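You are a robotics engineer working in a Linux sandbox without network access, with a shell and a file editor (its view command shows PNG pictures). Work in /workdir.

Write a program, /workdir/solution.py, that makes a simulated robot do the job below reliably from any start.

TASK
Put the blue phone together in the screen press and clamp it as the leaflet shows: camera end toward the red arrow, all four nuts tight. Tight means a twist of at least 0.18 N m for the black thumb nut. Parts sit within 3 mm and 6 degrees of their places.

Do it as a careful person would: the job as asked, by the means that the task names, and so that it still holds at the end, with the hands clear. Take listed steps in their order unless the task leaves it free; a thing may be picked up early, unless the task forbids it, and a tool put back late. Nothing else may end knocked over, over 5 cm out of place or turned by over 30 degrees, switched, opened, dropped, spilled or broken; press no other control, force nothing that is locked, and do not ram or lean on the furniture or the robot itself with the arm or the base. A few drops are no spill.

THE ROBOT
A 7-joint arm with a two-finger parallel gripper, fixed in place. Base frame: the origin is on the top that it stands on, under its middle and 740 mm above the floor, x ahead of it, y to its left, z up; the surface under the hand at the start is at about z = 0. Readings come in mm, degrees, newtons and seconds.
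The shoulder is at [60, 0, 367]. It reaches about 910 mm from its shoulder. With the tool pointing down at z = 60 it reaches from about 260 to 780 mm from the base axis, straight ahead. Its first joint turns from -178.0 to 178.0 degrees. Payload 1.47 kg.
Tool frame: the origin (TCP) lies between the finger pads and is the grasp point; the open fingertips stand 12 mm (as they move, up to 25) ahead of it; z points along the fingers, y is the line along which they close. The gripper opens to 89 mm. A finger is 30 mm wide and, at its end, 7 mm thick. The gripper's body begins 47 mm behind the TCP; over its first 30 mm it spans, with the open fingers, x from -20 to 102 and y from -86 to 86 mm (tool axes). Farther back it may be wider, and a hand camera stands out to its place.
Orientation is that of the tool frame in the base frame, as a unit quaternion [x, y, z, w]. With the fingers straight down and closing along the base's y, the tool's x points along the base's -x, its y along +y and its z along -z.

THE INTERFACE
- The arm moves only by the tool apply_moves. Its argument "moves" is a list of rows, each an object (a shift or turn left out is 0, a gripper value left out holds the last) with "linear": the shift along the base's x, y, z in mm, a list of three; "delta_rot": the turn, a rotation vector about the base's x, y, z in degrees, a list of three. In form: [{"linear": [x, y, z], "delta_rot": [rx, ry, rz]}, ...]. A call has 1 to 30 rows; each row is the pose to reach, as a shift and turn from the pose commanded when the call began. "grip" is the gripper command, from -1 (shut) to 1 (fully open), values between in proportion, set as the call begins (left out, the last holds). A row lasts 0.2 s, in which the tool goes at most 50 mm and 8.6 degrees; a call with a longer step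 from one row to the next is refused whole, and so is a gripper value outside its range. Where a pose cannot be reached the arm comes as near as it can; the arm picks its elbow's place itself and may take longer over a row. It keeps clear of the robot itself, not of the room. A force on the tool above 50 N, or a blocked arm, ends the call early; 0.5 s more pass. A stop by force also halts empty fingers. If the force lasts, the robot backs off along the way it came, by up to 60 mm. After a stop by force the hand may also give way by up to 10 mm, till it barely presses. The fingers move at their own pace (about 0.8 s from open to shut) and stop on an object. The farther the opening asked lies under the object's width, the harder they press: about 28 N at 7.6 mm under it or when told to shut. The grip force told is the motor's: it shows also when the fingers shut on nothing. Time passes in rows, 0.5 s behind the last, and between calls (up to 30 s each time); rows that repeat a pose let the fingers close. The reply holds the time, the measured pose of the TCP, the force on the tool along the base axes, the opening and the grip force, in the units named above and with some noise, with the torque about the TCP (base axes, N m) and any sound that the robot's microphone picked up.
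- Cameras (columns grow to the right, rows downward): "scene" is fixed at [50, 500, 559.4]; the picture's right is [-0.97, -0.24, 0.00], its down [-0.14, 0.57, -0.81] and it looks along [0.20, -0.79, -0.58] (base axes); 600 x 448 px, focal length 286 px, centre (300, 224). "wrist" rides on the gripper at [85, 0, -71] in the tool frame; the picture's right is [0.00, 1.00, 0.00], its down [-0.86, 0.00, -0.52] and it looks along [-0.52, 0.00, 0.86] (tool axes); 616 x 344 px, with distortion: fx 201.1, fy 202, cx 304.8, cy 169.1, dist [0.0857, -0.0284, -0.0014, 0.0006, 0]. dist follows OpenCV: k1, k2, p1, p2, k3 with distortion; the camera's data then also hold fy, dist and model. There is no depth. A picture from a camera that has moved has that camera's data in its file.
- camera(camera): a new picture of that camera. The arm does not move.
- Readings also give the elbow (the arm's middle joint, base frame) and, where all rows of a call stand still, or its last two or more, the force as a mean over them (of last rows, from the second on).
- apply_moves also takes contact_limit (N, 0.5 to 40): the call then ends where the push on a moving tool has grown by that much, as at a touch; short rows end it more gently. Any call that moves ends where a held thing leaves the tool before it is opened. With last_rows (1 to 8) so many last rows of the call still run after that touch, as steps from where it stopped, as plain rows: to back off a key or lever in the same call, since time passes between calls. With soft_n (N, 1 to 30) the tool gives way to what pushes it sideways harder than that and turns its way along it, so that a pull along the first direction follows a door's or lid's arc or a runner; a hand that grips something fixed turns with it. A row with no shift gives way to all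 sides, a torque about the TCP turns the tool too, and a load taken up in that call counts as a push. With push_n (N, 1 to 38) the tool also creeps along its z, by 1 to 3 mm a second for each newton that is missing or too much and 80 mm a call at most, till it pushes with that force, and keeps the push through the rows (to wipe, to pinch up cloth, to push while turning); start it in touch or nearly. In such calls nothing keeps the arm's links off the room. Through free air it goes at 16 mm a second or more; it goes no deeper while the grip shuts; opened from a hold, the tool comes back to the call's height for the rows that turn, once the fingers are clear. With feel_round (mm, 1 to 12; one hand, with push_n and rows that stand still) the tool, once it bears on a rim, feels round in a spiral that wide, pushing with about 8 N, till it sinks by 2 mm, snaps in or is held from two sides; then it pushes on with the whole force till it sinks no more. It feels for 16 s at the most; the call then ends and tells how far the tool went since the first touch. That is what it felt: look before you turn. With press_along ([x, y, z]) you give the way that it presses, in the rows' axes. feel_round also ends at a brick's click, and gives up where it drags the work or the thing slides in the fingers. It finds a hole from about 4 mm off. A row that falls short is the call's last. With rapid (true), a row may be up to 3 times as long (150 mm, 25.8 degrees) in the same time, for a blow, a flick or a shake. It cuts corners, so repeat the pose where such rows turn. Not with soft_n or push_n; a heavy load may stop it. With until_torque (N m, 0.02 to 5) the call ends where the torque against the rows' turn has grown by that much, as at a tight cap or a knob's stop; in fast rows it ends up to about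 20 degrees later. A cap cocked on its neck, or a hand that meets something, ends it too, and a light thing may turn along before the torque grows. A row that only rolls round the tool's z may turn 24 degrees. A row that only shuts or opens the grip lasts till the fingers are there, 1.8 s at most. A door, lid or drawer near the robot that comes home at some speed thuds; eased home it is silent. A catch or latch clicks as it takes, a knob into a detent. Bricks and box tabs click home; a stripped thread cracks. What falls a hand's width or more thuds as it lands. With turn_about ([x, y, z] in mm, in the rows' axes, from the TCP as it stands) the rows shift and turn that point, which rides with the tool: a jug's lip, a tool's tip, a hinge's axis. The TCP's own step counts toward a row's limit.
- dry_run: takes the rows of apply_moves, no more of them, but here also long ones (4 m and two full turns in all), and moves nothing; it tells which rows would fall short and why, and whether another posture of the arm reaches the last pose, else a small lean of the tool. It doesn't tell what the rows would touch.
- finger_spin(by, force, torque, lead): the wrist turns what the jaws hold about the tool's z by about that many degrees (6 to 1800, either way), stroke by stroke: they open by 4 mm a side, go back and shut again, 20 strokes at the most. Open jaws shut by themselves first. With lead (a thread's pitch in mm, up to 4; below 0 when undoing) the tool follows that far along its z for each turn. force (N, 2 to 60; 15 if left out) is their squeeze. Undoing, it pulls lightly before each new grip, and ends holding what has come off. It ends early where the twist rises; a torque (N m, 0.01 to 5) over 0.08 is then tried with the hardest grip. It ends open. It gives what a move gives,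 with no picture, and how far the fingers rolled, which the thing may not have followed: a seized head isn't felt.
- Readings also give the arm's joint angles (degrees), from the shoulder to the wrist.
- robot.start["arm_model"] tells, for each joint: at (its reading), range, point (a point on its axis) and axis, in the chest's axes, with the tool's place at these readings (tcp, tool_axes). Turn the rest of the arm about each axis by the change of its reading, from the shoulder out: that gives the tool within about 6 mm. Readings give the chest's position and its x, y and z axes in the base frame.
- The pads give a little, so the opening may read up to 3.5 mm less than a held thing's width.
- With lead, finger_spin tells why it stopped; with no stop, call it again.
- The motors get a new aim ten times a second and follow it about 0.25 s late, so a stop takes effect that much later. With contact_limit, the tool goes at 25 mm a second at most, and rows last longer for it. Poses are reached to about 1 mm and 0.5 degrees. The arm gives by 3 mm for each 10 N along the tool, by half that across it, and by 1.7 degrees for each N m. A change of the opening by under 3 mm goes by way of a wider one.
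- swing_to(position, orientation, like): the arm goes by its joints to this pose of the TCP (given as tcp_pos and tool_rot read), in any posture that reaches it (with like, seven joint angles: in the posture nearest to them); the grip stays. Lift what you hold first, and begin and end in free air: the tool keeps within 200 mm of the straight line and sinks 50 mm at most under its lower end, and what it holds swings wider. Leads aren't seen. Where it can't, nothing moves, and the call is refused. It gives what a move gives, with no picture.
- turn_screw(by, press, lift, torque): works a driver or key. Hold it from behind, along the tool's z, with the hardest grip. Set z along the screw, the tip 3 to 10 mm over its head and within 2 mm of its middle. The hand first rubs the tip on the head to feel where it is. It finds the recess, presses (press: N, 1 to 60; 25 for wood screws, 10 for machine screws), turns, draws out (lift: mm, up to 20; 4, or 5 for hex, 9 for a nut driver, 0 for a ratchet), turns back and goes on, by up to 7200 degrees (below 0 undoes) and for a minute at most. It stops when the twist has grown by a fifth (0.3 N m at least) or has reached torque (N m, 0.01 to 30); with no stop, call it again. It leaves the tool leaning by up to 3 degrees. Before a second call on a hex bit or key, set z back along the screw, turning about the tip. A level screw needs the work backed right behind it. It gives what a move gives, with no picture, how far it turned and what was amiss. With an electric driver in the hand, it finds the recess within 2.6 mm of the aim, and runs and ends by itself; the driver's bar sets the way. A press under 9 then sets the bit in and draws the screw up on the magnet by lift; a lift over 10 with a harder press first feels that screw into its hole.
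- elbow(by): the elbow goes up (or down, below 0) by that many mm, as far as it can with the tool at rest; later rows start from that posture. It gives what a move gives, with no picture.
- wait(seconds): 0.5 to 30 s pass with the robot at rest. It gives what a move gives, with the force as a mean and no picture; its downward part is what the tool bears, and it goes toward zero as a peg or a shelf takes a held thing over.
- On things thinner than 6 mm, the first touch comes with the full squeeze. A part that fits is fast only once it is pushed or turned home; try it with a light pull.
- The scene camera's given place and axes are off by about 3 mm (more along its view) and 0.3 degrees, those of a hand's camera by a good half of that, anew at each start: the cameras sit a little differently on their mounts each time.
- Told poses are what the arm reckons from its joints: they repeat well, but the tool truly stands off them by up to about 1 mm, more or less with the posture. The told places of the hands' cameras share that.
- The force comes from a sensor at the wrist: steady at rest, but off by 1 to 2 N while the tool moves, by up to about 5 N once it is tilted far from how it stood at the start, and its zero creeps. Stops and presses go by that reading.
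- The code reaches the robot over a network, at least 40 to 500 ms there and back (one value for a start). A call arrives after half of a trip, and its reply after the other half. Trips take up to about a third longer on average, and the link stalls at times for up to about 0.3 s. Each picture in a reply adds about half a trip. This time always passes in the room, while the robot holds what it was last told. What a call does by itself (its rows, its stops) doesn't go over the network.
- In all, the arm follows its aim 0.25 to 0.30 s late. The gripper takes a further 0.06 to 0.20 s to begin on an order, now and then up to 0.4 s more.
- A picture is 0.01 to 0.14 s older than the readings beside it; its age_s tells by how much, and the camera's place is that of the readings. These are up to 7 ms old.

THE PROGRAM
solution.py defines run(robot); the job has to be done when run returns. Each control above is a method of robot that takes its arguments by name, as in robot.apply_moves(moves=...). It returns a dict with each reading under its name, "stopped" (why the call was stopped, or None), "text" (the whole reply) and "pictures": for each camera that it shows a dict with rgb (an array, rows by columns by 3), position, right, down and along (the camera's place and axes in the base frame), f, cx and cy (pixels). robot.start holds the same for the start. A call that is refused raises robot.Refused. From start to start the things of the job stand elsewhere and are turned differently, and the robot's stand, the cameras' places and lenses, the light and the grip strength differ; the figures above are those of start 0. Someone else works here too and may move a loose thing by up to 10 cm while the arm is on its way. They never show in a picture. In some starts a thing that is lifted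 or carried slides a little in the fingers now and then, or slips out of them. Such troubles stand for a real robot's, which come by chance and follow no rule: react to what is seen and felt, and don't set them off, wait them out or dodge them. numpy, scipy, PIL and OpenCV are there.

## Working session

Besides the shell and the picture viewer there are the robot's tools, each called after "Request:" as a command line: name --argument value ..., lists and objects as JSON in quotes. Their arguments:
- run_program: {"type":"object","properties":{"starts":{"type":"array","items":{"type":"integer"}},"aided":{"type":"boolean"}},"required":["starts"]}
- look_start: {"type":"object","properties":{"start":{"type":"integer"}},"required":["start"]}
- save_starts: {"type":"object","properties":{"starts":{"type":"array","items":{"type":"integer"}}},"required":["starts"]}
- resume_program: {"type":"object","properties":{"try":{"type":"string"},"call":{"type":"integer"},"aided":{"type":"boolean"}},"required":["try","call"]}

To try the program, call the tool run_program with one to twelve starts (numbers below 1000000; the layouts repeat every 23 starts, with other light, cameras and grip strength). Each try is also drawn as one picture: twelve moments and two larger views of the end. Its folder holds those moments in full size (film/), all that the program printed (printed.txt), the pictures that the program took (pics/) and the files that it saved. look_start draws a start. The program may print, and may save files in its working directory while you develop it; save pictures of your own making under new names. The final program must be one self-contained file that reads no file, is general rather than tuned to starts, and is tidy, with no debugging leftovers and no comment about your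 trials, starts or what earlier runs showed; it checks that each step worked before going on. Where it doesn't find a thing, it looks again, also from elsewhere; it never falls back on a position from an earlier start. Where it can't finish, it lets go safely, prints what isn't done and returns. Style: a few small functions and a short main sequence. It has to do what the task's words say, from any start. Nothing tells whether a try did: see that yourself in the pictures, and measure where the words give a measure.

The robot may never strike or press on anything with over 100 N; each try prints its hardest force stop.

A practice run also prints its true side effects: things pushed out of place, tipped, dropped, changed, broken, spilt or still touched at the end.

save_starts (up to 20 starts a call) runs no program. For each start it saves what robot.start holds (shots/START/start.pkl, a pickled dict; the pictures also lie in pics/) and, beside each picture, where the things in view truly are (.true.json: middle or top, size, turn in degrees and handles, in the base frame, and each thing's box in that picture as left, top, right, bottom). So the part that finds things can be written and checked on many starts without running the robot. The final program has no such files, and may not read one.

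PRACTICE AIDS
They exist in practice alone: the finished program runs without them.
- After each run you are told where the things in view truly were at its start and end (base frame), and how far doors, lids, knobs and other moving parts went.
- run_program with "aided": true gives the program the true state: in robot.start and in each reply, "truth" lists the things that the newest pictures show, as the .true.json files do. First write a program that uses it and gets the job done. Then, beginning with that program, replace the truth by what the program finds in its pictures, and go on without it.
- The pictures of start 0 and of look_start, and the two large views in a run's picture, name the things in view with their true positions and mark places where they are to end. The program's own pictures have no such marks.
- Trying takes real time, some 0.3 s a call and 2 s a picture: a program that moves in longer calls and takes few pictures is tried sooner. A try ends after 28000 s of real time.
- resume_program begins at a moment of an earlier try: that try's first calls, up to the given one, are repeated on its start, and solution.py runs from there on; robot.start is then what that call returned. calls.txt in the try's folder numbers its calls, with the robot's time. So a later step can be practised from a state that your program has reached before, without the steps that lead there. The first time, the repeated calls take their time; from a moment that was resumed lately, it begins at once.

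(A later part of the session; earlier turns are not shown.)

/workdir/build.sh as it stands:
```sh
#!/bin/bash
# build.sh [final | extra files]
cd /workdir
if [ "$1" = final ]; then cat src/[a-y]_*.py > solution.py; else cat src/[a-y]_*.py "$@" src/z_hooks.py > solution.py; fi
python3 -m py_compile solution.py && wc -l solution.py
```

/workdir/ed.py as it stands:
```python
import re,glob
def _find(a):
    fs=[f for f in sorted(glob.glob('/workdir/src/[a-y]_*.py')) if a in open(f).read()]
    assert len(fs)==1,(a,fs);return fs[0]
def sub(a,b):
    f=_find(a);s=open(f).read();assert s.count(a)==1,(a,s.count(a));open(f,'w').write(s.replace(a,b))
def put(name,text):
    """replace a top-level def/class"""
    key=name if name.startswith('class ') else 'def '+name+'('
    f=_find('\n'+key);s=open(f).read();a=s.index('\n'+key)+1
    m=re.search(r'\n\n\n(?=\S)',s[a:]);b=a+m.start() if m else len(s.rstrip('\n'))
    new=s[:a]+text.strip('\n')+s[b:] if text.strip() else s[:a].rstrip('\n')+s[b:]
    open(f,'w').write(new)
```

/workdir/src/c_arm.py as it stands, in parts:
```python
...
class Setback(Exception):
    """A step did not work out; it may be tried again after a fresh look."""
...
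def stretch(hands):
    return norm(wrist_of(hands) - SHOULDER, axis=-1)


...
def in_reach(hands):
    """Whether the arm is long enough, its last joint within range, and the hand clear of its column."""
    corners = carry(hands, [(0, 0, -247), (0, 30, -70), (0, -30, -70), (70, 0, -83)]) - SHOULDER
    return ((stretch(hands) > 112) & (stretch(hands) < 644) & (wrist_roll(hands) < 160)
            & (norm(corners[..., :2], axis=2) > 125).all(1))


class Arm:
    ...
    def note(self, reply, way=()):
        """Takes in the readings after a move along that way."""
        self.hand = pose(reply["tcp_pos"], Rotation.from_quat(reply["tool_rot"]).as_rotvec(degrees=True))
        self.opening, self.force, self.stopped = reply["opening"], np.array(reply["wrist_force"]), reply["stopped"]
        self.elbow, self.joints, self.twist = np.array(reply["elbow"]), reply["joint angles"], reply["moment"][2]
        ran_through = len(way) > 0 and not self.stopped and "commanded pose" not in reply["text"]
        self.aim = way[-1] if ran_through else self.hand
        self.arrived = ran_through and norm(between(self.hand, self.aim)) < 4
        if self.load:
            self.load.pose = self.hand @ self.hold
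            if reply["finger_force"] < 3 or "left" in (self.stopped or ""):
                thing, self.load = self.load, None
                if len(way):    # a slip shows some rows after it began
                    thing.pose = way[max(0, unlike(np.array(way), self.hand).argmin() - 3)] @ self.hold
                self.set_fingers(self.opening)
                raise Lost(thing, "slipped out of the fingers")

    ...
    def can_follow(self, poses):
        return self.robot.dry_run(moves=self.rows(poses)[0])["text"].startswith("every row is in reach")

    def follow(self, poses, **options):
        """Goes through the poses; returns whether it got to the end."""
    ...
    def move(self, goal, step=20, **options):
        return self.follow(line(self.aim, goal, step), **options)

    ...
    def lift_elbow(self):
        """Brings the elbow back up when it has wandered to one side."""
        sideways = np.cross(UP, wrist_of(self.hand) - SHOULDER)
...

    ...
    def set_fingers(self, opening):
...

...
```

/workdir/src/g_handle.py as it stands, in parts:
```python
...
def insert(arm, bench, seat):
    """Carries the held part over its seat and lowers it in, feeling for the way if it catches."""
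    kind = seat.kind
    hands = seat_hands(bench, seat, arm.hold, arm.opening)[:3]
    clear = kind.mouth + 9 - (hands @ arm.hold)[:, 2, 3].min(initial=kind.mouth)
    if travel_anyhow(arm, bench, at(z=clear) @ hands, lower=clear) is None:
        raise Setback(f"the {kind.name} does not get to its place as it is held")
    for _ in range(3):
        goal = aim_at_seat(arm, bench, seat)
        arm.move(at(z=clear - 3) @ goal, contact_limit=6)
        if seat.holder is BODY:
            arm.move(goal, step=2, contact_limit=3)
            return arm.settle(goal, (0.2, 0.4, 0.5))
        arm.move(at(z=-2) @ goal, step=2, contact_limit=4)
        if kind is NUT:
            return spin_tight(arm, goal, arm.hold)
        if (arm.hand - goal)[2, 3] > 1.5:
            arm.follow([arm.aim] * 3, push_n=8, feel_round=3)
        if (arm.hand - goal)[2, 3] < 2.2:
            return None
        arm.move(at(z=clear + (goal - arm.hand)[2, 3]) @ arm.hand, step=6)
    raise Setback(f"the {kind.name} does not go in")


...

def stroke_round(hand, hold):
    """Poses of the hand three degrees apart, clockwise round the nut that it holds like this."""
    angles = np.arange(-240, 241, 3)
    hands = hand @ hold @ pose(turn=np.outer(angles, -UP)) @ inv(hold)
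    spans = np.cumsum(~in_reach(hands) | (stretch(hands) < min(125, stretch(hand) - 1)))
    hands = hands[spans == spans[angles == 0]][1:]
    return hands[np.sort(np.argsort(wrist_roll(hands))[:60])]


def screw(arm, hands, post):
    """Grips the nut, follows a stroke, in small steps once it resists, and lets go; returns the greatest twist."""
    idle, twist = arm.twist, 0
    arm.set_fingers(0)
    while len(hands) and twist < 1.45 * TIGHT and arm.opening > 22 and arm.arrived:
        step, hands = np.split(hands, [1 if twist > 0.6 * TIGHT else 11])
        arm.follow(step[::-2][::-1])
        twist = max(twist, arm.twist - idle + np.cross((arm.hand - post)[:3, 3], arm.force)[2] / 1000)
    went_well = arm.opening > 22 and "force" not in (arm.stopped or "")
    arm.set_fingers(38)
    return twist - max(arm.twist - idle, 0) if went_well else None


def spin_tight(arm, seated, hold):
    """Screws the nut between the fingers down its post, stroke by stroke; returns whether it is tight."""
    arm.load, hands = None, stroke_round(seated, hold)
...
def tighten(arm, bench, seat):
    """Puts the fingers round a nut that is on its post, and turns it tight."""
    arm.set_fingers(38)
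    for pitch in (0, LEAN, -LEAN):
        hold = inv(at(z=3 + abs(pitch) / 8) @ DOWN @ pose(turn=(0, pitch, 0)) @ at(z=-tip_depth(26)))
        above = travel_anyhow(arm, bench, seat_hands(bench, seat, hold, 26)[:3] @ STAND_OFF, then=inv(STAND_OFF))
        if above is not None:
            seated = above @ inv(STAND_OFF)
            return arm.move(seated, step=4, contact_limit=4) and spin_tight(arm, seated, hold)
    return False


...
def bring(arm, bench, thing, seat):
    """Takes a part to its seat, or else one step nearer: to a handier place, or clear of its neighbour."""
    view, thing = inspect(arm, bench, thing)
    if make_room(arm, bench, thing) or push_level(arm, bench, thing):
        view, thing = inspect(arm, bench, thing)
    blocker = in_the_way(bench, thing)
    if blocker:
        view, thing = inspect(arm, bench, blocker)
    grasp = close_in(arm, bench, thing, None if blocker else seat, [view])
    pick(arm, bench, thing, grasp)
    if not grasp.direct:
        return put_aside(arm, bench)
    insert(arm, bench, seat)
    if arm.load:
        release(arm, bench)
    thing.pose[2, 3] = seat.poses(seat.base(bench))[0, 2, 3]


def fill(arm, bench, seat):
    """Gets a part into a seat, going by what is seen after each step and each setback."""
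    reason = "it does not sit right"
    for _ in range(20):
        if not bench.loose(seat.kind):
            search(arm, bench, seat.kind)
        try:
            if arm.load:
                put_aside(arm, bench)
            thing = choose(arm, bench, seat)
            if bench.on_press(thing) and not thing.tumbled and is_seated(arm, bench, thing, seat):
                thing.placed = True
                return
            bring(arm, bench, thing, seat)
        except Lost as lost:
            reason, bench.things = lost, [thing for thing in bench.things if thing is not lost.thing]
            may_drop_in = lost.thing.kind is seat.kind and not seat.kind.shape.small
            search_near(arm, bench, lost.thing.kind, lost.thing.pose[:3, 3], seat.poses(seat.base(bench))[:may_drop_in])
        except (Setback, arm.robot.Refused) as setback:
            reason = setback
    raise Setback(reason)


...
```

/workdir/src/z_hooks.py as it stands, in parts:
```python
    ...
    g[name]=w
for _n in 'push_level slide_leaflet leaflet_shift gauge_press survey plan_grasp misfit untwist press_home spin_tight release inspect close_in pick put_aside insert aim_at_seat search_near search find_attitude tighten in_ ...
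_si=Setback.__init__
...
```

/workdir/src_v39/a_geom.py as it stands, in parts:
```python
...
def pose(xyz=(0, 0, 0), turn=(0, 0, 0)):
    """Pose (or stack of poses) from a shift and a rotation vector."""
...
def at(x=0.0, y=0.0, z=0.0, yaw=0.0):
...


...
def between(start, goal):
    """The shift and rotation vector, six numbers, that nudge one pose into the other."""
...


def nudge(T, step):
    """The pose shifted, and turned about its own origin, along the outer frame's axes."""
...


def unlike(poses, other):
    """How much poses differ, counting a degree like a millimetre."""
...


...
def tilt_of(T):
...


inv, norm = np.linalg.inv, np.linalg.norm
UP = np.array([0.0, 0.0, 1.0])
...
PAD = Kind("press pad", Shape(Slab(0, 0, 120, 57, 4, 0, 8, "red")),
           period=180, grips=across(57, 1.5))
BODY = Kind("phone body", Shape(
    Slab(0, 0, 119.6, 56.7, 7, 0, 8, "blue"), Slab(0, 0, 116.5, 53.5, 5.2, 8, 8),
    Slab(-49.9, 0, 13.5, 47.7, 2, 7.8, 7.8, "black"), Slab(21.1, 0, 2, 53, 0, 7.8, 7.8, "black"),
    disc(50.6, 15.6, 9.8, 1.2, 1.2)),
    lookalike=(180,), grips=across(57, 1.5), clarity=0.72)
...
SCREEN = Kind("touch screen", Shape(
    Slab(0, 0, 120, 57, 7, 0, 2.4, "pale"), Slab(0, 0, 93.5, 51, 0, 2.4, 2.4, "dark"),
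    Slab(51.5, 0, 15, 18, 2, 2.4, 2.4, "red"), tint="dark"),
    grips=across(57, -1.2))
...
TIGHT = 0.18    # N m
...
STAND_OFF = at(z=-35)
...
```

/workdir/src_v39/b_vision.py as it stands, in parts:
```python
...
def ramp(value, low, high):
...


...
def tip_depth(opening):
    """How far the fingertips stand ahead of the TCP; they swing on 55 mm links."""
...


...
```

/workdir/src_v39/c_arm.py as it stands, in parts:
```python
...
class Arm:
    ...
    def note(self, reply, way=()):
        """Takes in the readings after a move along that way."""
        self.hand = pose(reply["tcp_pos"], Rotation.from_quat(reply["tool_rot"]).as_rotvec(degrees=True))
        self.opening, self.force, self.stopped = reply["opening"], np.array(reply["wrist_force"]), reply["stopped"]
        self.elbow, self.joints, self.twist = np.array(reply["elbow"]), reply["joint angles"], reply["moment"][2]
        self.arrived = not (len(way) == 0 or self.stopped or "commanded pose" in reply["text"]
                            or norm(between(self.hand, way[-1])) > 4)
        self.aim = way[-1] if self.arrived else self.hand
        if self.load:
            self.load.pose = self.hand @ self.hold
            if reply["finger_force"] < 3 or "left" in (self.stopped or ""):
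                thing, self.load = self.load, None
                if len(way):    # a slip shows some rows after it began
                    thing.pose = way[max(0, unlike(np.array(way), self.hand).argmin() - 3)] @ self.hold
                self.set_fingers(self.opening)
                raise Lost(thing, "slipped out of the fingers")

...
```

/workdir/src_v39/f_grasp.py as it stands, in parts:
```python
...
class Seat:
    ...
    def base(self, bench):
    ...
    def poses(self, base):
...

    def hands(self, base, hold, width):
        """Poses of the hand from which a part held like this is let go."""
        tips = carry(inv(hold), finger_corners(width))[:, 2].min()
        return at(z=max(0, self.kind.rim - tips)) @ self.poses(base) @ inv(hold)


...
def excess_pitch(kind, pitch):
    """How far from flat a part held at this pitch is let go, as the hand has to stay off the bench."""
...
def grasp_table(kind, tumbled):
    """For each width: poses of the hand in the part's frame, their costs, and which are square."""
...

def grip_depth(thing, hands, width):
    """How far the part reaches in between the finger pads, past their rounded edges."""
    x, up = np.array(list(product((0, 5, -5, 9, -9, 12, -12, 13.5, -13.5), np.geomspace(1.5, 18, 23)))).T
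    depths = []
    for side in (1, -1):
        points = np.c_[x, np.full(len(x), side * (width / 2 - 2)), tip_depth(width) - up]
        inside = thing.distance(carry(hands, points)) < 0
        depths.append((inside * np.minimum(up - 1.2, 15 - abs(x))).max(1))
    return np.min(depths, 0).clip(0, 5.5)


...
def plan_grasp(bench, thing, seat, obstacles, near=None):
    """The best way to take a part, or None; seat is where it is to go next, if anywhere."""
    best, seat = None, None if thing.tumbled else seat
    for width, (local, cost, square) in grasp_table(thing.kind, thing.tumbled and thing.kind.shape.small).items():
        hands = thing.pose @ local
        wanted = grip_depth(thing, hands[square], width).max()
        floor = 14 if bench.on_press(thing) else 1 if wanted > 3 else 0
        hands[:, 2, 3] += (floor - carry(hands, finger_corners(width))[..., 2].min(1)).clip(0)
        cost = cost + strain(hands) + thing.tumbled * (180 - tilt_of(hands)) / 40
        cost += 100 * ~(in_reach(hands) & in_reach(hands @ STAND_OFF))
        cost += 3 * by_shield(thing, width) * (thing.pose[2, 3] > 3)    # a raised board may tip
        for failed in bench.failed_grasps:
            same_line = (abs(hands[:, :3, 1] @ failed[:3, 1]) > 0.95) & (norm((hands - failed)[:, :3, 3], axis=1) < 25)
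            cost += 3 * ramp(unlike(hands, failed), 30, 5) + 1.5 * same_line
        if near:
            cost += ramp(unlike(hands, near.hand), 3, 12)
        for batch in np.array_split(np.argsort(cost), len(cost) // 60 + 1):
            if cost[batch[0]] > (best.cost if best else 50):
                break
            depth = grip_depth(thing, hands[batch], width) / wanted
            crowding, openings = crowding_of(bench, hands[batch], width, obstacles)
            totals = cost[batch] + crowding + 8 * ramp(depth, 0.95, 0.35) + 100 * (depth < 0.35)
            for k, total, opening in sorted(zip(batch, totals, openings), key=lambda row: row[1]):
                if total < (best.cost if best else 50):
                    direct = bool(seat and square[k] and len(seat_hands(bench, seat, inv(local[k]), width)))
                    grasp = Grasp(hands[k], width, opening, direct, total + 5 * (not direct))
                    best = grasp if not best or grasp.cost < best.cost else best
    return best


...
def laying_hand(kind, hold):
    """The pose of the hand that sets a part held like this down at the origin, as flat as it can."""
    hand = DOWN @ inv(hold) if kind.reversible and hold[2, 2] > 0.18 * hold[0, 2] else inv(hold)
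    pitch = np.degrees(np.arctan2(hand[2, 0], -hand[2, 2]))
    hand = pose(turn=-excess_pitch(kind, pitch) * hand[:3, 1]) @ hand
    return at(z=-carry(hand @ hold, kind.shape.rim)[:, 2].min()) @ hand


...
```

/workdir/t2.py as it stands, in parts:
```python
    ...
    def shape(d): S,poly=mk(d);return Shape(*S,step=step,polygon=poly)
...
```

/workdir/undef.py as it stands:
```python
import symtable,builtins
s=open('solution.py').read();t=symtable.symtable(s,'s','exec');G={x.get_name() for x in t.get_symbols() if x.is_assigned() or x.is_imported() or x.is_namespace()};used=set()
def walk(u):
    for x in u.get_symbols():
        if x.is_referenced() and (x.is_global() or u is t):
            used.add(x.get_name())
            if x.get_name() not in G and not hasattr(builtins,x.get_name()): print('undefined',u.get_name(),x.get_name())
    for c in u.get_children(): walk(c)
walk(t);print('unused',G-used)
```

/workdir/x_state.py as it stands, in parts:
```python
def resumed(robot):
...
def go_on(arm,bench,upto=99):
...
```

```bash
cd /workdir && cat > /tmp/e.py <<'E'
import sys; sys.path.insert(0,'/workdir')
from ed import *
sub('''        ran_through = len(way) > 0 and not self.stopped and "commanded pose" not in reply["text"]
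        self.aim = way[-1] if ran_through else self.hand
        self.arrived = ran_through and norm(between(self.hand, self.aim)) < 4
''','''        self.arrived = not (len(way) == 0 or self.stopped or "commanded pose" in reply["text"]
                            or norm(between(way[-1], self.hand)) > 4)
        self.aim = way[-1] if self.arrived else self.hand
        if norm(self.force) < 3:    # a free hand that stays off its aim shows that the robot has shifted it
            error = between(self.aim, self.hand)
            self.aim = nudge(self.aim, ramp(norm(error), 1.3, 2.5) * error)
''')
sub('''def grip_depth(''','''@cache
def edge_table(kind):
    """Like grasp_table, for pinching the upper edge of a long, flat part that leans on something."""
    thickness = kind.shape.height
    rows = np.array(list(product((0, 20, -20), (0, 12, -12), (0, 180), (0, 180))))
    local = [at(z=thickness / 2, yaw=side) @ pose((shift, 17, 0), (90 + roll, 0, 0))
             @ at(z=-tip_depth(thickness), yaw=flip) for shift, roll, side, flip in rows]
    return {thickness: [np.array(local), abs(rows[:, :2]).sum(1) / 12, np.ones(len(rows), bool)]}


def grip_depth(''')
sub('''    for width, (local, cost, square) in grasp_table(thing.kind, thing.tumbled and thing.kind.shape.small).items():
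''','''    table = grasp_table(thing.kind, thing.tumbled and thing.kind.shape.small)
    if thing.tumbled and thing.kind in (PAD, BODY, SCREEN) and abs(thing.pose[2, 1]) > 0.45:
        table = table | edge_table(thing.kind)
    for width, (local, cost, square) in table.items():
''')
sub('''    pitch = np.degrees(np.arctan2(hand[2, 0], -hand[2, 2]))
    hand = pose(turn=-excess_pitch(kind, pitch) * hand[:3, 1]) @ hand
''','''    if abs(hand[2, 1]) > 0.9:   # pinched by its edge
        hand = pose(turn=(138 - tilt_of(hand)) * np.cross(UP, hand[:3, 2])) @ hand
    pitch = np.degrees(np.arctan2(hand[2, 0], -hand[2, 2]))
    hand = pose(turn=-excess_pitch(kind, pitch) * hand[:3, 1]) @ hand
''')
put('stroke_round','''
def stroke_round(arm, hold):
    """Poses of the hand three degrees apart, clockwise round the nut, over half a turn or as far as it gets."""
    ways = []
    for sense in (UP, -UP):
        hands = arm.aim @ hold @ pose(turn=np.outer(np.arange(3, 181, 3), sense)) @ inv(hold)
        hands = hands[np.cumsum(~in_reach(hands) | (stretch(hands) < min(125, stretch(arm.aim) - 1))) == 0]
        while len(hands) and not arm.can_follow(hands[::-3][::-1]):
            hands = hands[:-max(3, len(hands) // 5)]
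        ways.append(hands[:-2])
    hands = np.array([*ways[0][::-1], arm.aim, *ways[1]])
    return hands[max(0, min(len(ways[0]) - 30, len(hands) - 60)):][:60]
''')
put('screw','''
def screw(arm, hands, post):
    """Grips the nut, follows a stroke, in small steps once it resists, and lets go; returns the greatest twist."""
    idle, twist = arm.twist, 0
    arm.set_fingers(0)
    while len(hands) and twist < 1.45 * TIGHT and arm.opening > 22 and arm.arrived:
        step, hands = np.split(hands, [1 if twist > 0.6 * TIGHT else 11])
        arm.follow(step[::-2][::-1])
        twist = max(twist, arm.twist - idle + np.cross((arm.hand - post)[:3, 3], arm.force)[2] / 1000)
    went_well = arm.opening > 22 and "force" not in (arm.stopped or "")
    arm.set_fingers(38)
    if not went_well:
        raise Setback("the fingers find no hold on the nut")
    return twist - max(arm.twist - idle, 0)
''')
put('spin_tight','''
def spin_tight(arm, hold, most=3000):
    """Turns the nut between the fingers stroke by stroke, by so many degrees at most; returns whether it is tight."""
    arm.load, hands, post = None, stroke_round(arm, hold), arm.aim @ hold
    try:
        for turned in range(0, most, 3 * len(hands)):
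            if turned:
                arm.follow(hands[:unlike(hands, arm.aim).argmin() + 1:2][::-1])
            if screw(arm, hands[unlike(hands, arm.aim).argmin():], post) > 1.2 * TIGHT:
                return True
        return False
    finally:
        arm.set_fingers(38)
        arm.move(arm.aim @ STAND_OFF, step=12)
        arm.lift_elbow()
''')
sub('''            return spin_tight(arm, goal, arm.hold)
''','''            arm.move(at(z=-0.7) @ arm.aim)
            spin_tight(arm, arm.hold, most=1)   # one stroke, for the thread to catch
            return tighten(arm, bench, seat)
''')
sub('''            seated = above @ inv(STAND_OFF)
            return arm.move(seated, step=4, contact_limit=4) and spin_tight(arm, seated, hold)
''','''            return arm.move(above @ inv(STAND_OFF), step=4, contact_limit=4) and spin_tight(arm, hold)
''')
sub('''    thing.pose[2, 3] = seat.poses(seat.base(bench))[0, 2, 3]
''','''    thing.pose[2, 3] = seat.level(bench)
''')
sub('''                thing.placed = True
''','''                thing.placed, thing.pose[2, 3] = True, seat.level(bench)
''')
sub('''    def hands(self, base, hold, width):''','''    def level(self, bench):
        return self.poses(self.base(bench))[0, 2, 3]

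    def hands(self, base, hold, width):''')
E
python3 /tmp/e.py && ./build.sh && python3 undef.py; python3 --version; cat gr.py | head -30
```

```text
1951 solution.py
unused set()
Python 3.13.15
from lv import *
run,n,kn=sys.argv[1],int(sys.argv[2]),sys.argv[3]
a,bench,m=restore(run,n);thing=min((t for t in bench.things if t.kind is KINDS[kn] and not t.placed),key=lambda t:norm((t.pose-m['hand'])[:2,3]));obstacles=bench.besides(thing)
if os.environ.get('REMAP'):
    vs,k=survey_views(run);now=bench.things;bench.heights[:]=0;bench.things=[t for t in ths([x for x in state(run)['views'] if x['n']<=k][-1]['after']) if t.kind in PARTS];bench.map_clutter(vs);bench.things=now
thing.pose=at(z=-carry(thing.pose,thing.kind.shape.rim)[:,2].min(initial=0))@thing.pose
thing.tumbled=bool(os.environ.get('TUM'))
bench.unmap(thing)
print('pose',thing.pose[:3,3].round(1),'tilt',tilt_of(thing.pose).round(1),'in press',bench.press.local(thing.pose[:3,3]).round(1))
for k in range(int(os.environ.get('N',3))):
    g=plan_grasp(bench,thing,None,obstacles)
    if not g: print('none');break
    print('   tot %.1f w %d op %d elev %.0f st %.0f depth %.1f crowd %.1f gap %.1f'%(g.cost-5,g.width,g.opening,tilt_of(g.hand)-90,stretch(g.hand),grip_depth(thing,g.hand[None],g.width)[0],crowding_of(bench,g.hand[None],g.width,obstacles)[0][0],room(g.hand[None],hand_balls(g.opening),obstacles)[0]),g.hand[:3,3].round(),thing.local(g.hand[:3,3]).round(),(inv(thing.pose)@g.hand)[:2,2].round(2),'yaw %.0f'%yaw_of(g.hand))
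    bench.failed_grasps.append(g.hand)
c=((thing.pose[:3,3]-bench.grid[0,0])[:2]/4).astype(int)
ims=[]
for ch in (1.0-bench.bare,bench.heights/67):
    im=cv2.cvtColor(cv2.resize((255-255*ch[c[1]-30:c[1]+30,c[0]-30:c[0]+30]).astype('u1'),None,fx=6,fy=6,interpolation=0),8)
    for t in bench.things:
        for p in carry(t.pose,t.kind.shape.rim): cv2.circle(im,tuple((((p-bench.grid[0,0])[:2]/4-c+30.5)*6).astype(int).tolist()),1,(0,160,0))
    ims.append(im[::-1])
ims.append(cv2.resize(show(run,m,1.4),(645,360)))
cv2.imwrite('tmp/a.png',np.hstack(ims))
```

```bash
cd /workdir && cat > /tmp/e.py <<'E'
import sys; sys.path.insert(0,'/workdir')
from ed import *
sub('''    went_well = arm.opening > 22 and "force" not in (arm.stopped or "")
    arm.set_fingers(38)
    if not went_well:
        raise Setback("the fingers find no hold on the nut")
''','''    if arm.opening < 22 or "force" in (arm.stopped or ""):
        raise Setback("the fingers find no hold on the nut")
    arm.set_fingers(38)
''')
sub("range(0, most, 3 * len(hands))","range(0, most, max(3 * len(hands), 60))")
E
python3 /tmp/e.py && ./build.sh && TUM=1 N=4 python3 gr.py 040_start251 412 pad;  TUM=1 N=2 python3 gr.py 040_start251 308 pad; cat mkres.py
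```

```text
1950 solution.py
pose [ 431.2 -169.8   20.8] tilt 46.4 in press [ 19.4 -55.2  20.8]
   tot 1.1 w 8 op 20 elev 46 st 455 depth 5.5 crowd 0.0 gap 9.9 [ 450. -151.   54.] [ 0. 42.  4.] [-0. -1.] yaw -45
   tot 2.9 w 8 op 20 elev 46 st 455 depth 5.5 crowd 0.0 gap 9.9 [ 450. -151.   54.] [ 0. 42.  4.] [-0. -1.] yaw 135
   tot 6.8 w 8 op 20 elev 58 st 417 depth 5.5 crowd 0.0 gap 9.9 [ 447. -154.   57.] [ 0. 41.  9.] [-0.   -0.98] yaw -45
   tot 7.4 w 8 op 20 elev 34 st 495 depth 5.5 crowd 0.0 gap 8.7 [ 452. -149.   50.] [ 0. 41. -1.] [-0.   -0.98] yaw 135
pose [ 429.8 -172.1   19.9] tilt 42.8 in press [ 19.9 -57.8  19.9]
   tot 1.2 w 8 op 20 elev 43 st 468 depth 5.5 crowd 0.0 gap 9.0 [ 450. -152.   51.] [-0. 42.  4.] [ 0. -1.] yaw -46
   tot 2.7 w 8 op 20 elev 43 st 468 depth 5.5 crowd 0.0 gap 9.0 [ 450. -152.   51.] [-0. 42.  4.] [ 0. -1.] yaw 134
"""mkres.py RUN N [before|after]: writes x_state.py giving resumed(robot)->arm,bench ; default run continues the job"""
from lv import *
import base64,zlib
run,n=sys.argv[1],int(sys.argv[2]);S=state(run)
m=max((m for m in S['views'] if m['n']<=n),key=lambda m:m['n']);which=sys.argv[3] if len(sys.argv)>3 else 'after'
print('view',m['n'],m['load'])
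D=dict(T=[(a,p.tolist(),float(s),bool(pl)) for a,p,s,pl in m[which]],mount=m['mount'].tolist(),hold=None if m['hold'] is None else m['hold'].tolist(),load=m['load'],cl=restore(run,n)[1].bare.astype(int).tolist(),h=restore(run,n)[1].heights.astype(int).tolist())
open('x_state.py','w').write(f'''

def resumed(robot):
    import base64,zlib,pickle
    D=pickle.loads(zlib.decompress(base64.b64decode({base64.b64encode(zlib.compress(pickle.dumps(D)))!r})))
    K={{k.name:k for k in (*PARTS,PRESS,PROP,WALL,STAND)}};T=[Thing(K[n],np.array(p),s,pl) for n,p,s,pl in D['T']]
    b=Bench(T[0],[t for t in T if t.kind is PROP]);b.things=[t for t in T if t.kind in PARTS]
    b.bare=np.array(D['cl'])>0;b.heights=np.array(D['h'],'f4')
    st=dict(robot.start,pictures=dict(wrist=dict(right=[1,0,0],down=[0,1,0],along=[0,0,1],position=[0,0,0])));robot.start=st
    a=Arm(robot);a.mount=np.array(D['mount']);_S['n']={n}
    if D['load']: a.hold=np.array(D['hold']);a.load=min((t for t in b.things if t.kind.name==D['load']),key=lambda t:norm((t.pose-a.hand)[:3,3]))
    return a,b

def go_on(arm,bench,upto=99):
    for seat in SEATS[sum(t.placed for t in bench.things):upto]: fill(arm,bench,seat)

def run(robot):
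    go_on(*resumed(robot),{os.environ.get('UPTO',99)})
''')
```

```bash
cd /workdir && python3 mkres.py 040_start251 412 && cat > x_t.py <<'E'

def run(robot):
    arm,bench=resumed(robot)
    for t in bench.things:
        if t.kind is PAD and tilt_of(t.pose)>20: t.tumbled=True
    go_on(arm,bench,5)
E
./build.sh x_state.py x_t.py
```

```text
view 412 None
1974 solution.py
```

Request:
resume_program --try "040_start251" --call 412 --aided true

```text
start 251: the program ran to its end; ended at 895 s after 59 calls; force stops 0; side effects: none; picture: runs/041_start251/film.png
truly, at the start (base frame, mm): cream corner block middle [321.0, -129.0, 11.0], turned -156.0 degrees; cream corner block middle [345.0, 156.0, 11.0], turned 32.0 degrees; cream corner block middle [277.0, -189.0, 11.0], turned 136.0 degrees; cream corner block middle [423.0, 264.0, 11.0], turned 131.0 degrees; red press pad middle [359.0, 19.0, 4.0], turned 51.0 degrees; red press pad middle [224.0, 3.0, 4.0], turned 42.0 degrees; blue phone body middle [576.0, -195.0, 4.0], turned 43.0 degrees; small main board middle [716.0, -178.0, 11.0], turned -47.0 degrees; slim black battery middle [676.0, -118.0, 9.0], turned -30.0 degrees; white touch screen middle [580.0, -349.0, 7.0], turned 40.0 degrees; clear press plate middle [561.0, -3.0, 16.0], turned -44.0 degrees; yellow buffer middle [307.0, 69.0, 5.0], turned 134.0 degrees; yellow buffer middle [490.0, -54.0, 5.0], turned 42.0 degrees; yellow buffer middle [375.0, 229.0, 5.0], turned -118.0 degrees; yellow buffer middle [484.0, 98.0, 5.0], turned -159.0 degrees; black thumb nut middle [385.0, -180.0, 7.0], turned 126.0 degrees
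truly, at the end (base frame, mm): cream corner block middle [433.0, -56.0, 23.0], turned 45.0 degrees; cream corner block middle [517.0, -139.0, 23.0], turned -45.0 degrees; cream corner block middle [479.0, -178.0, 23.0], turned -134.0 degrees; cream corner block middle [395.0, -94.0, 23.0], turned 136.0 degrees; red press pad middle [456.0, -117.0, 16.0], turned -45.0 degrees; red press pad middle [224.0, 3.0, 4.0], turned 42.0 degrees; blue phone body middle [576.0, -195.0, 4.0], turned 43.0 degrees; small main board middle [716.0, -178.0, 11.0], turned -47.0 degrees; slim black battery middle [676.0, -118.0, 9.0], turned -30.0 degrees; white touch screen middle [580.0, -349.0, 7.0], turned 40.0 degrees; clear press plate middle [561.0, -3.0, 16.0], turned -44.0 degrees; yellow buffer middle [307.0, 69.0, 5.0], turned 134.0 degrees; yellow buffer middle [490.0, -54.0, 5.0], turned 42.0 degrees; yellow buffer middle [375.0, 229.0, 5.0], turned -118.0 degrees; yellow buffer middle [484.0, 98.0, 5.0], turned -159.0 degrees; black thumb nut middle [362.0, -227.0, 7.0], turned 128.0 degrees
[428] the press pad may have toppled
calls 471 pics 13 cpu 16 wall 388
```

```bash
cd /workdir && ./build.sh && cp -r src src_v42
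```

```text
1950 solution.py
```

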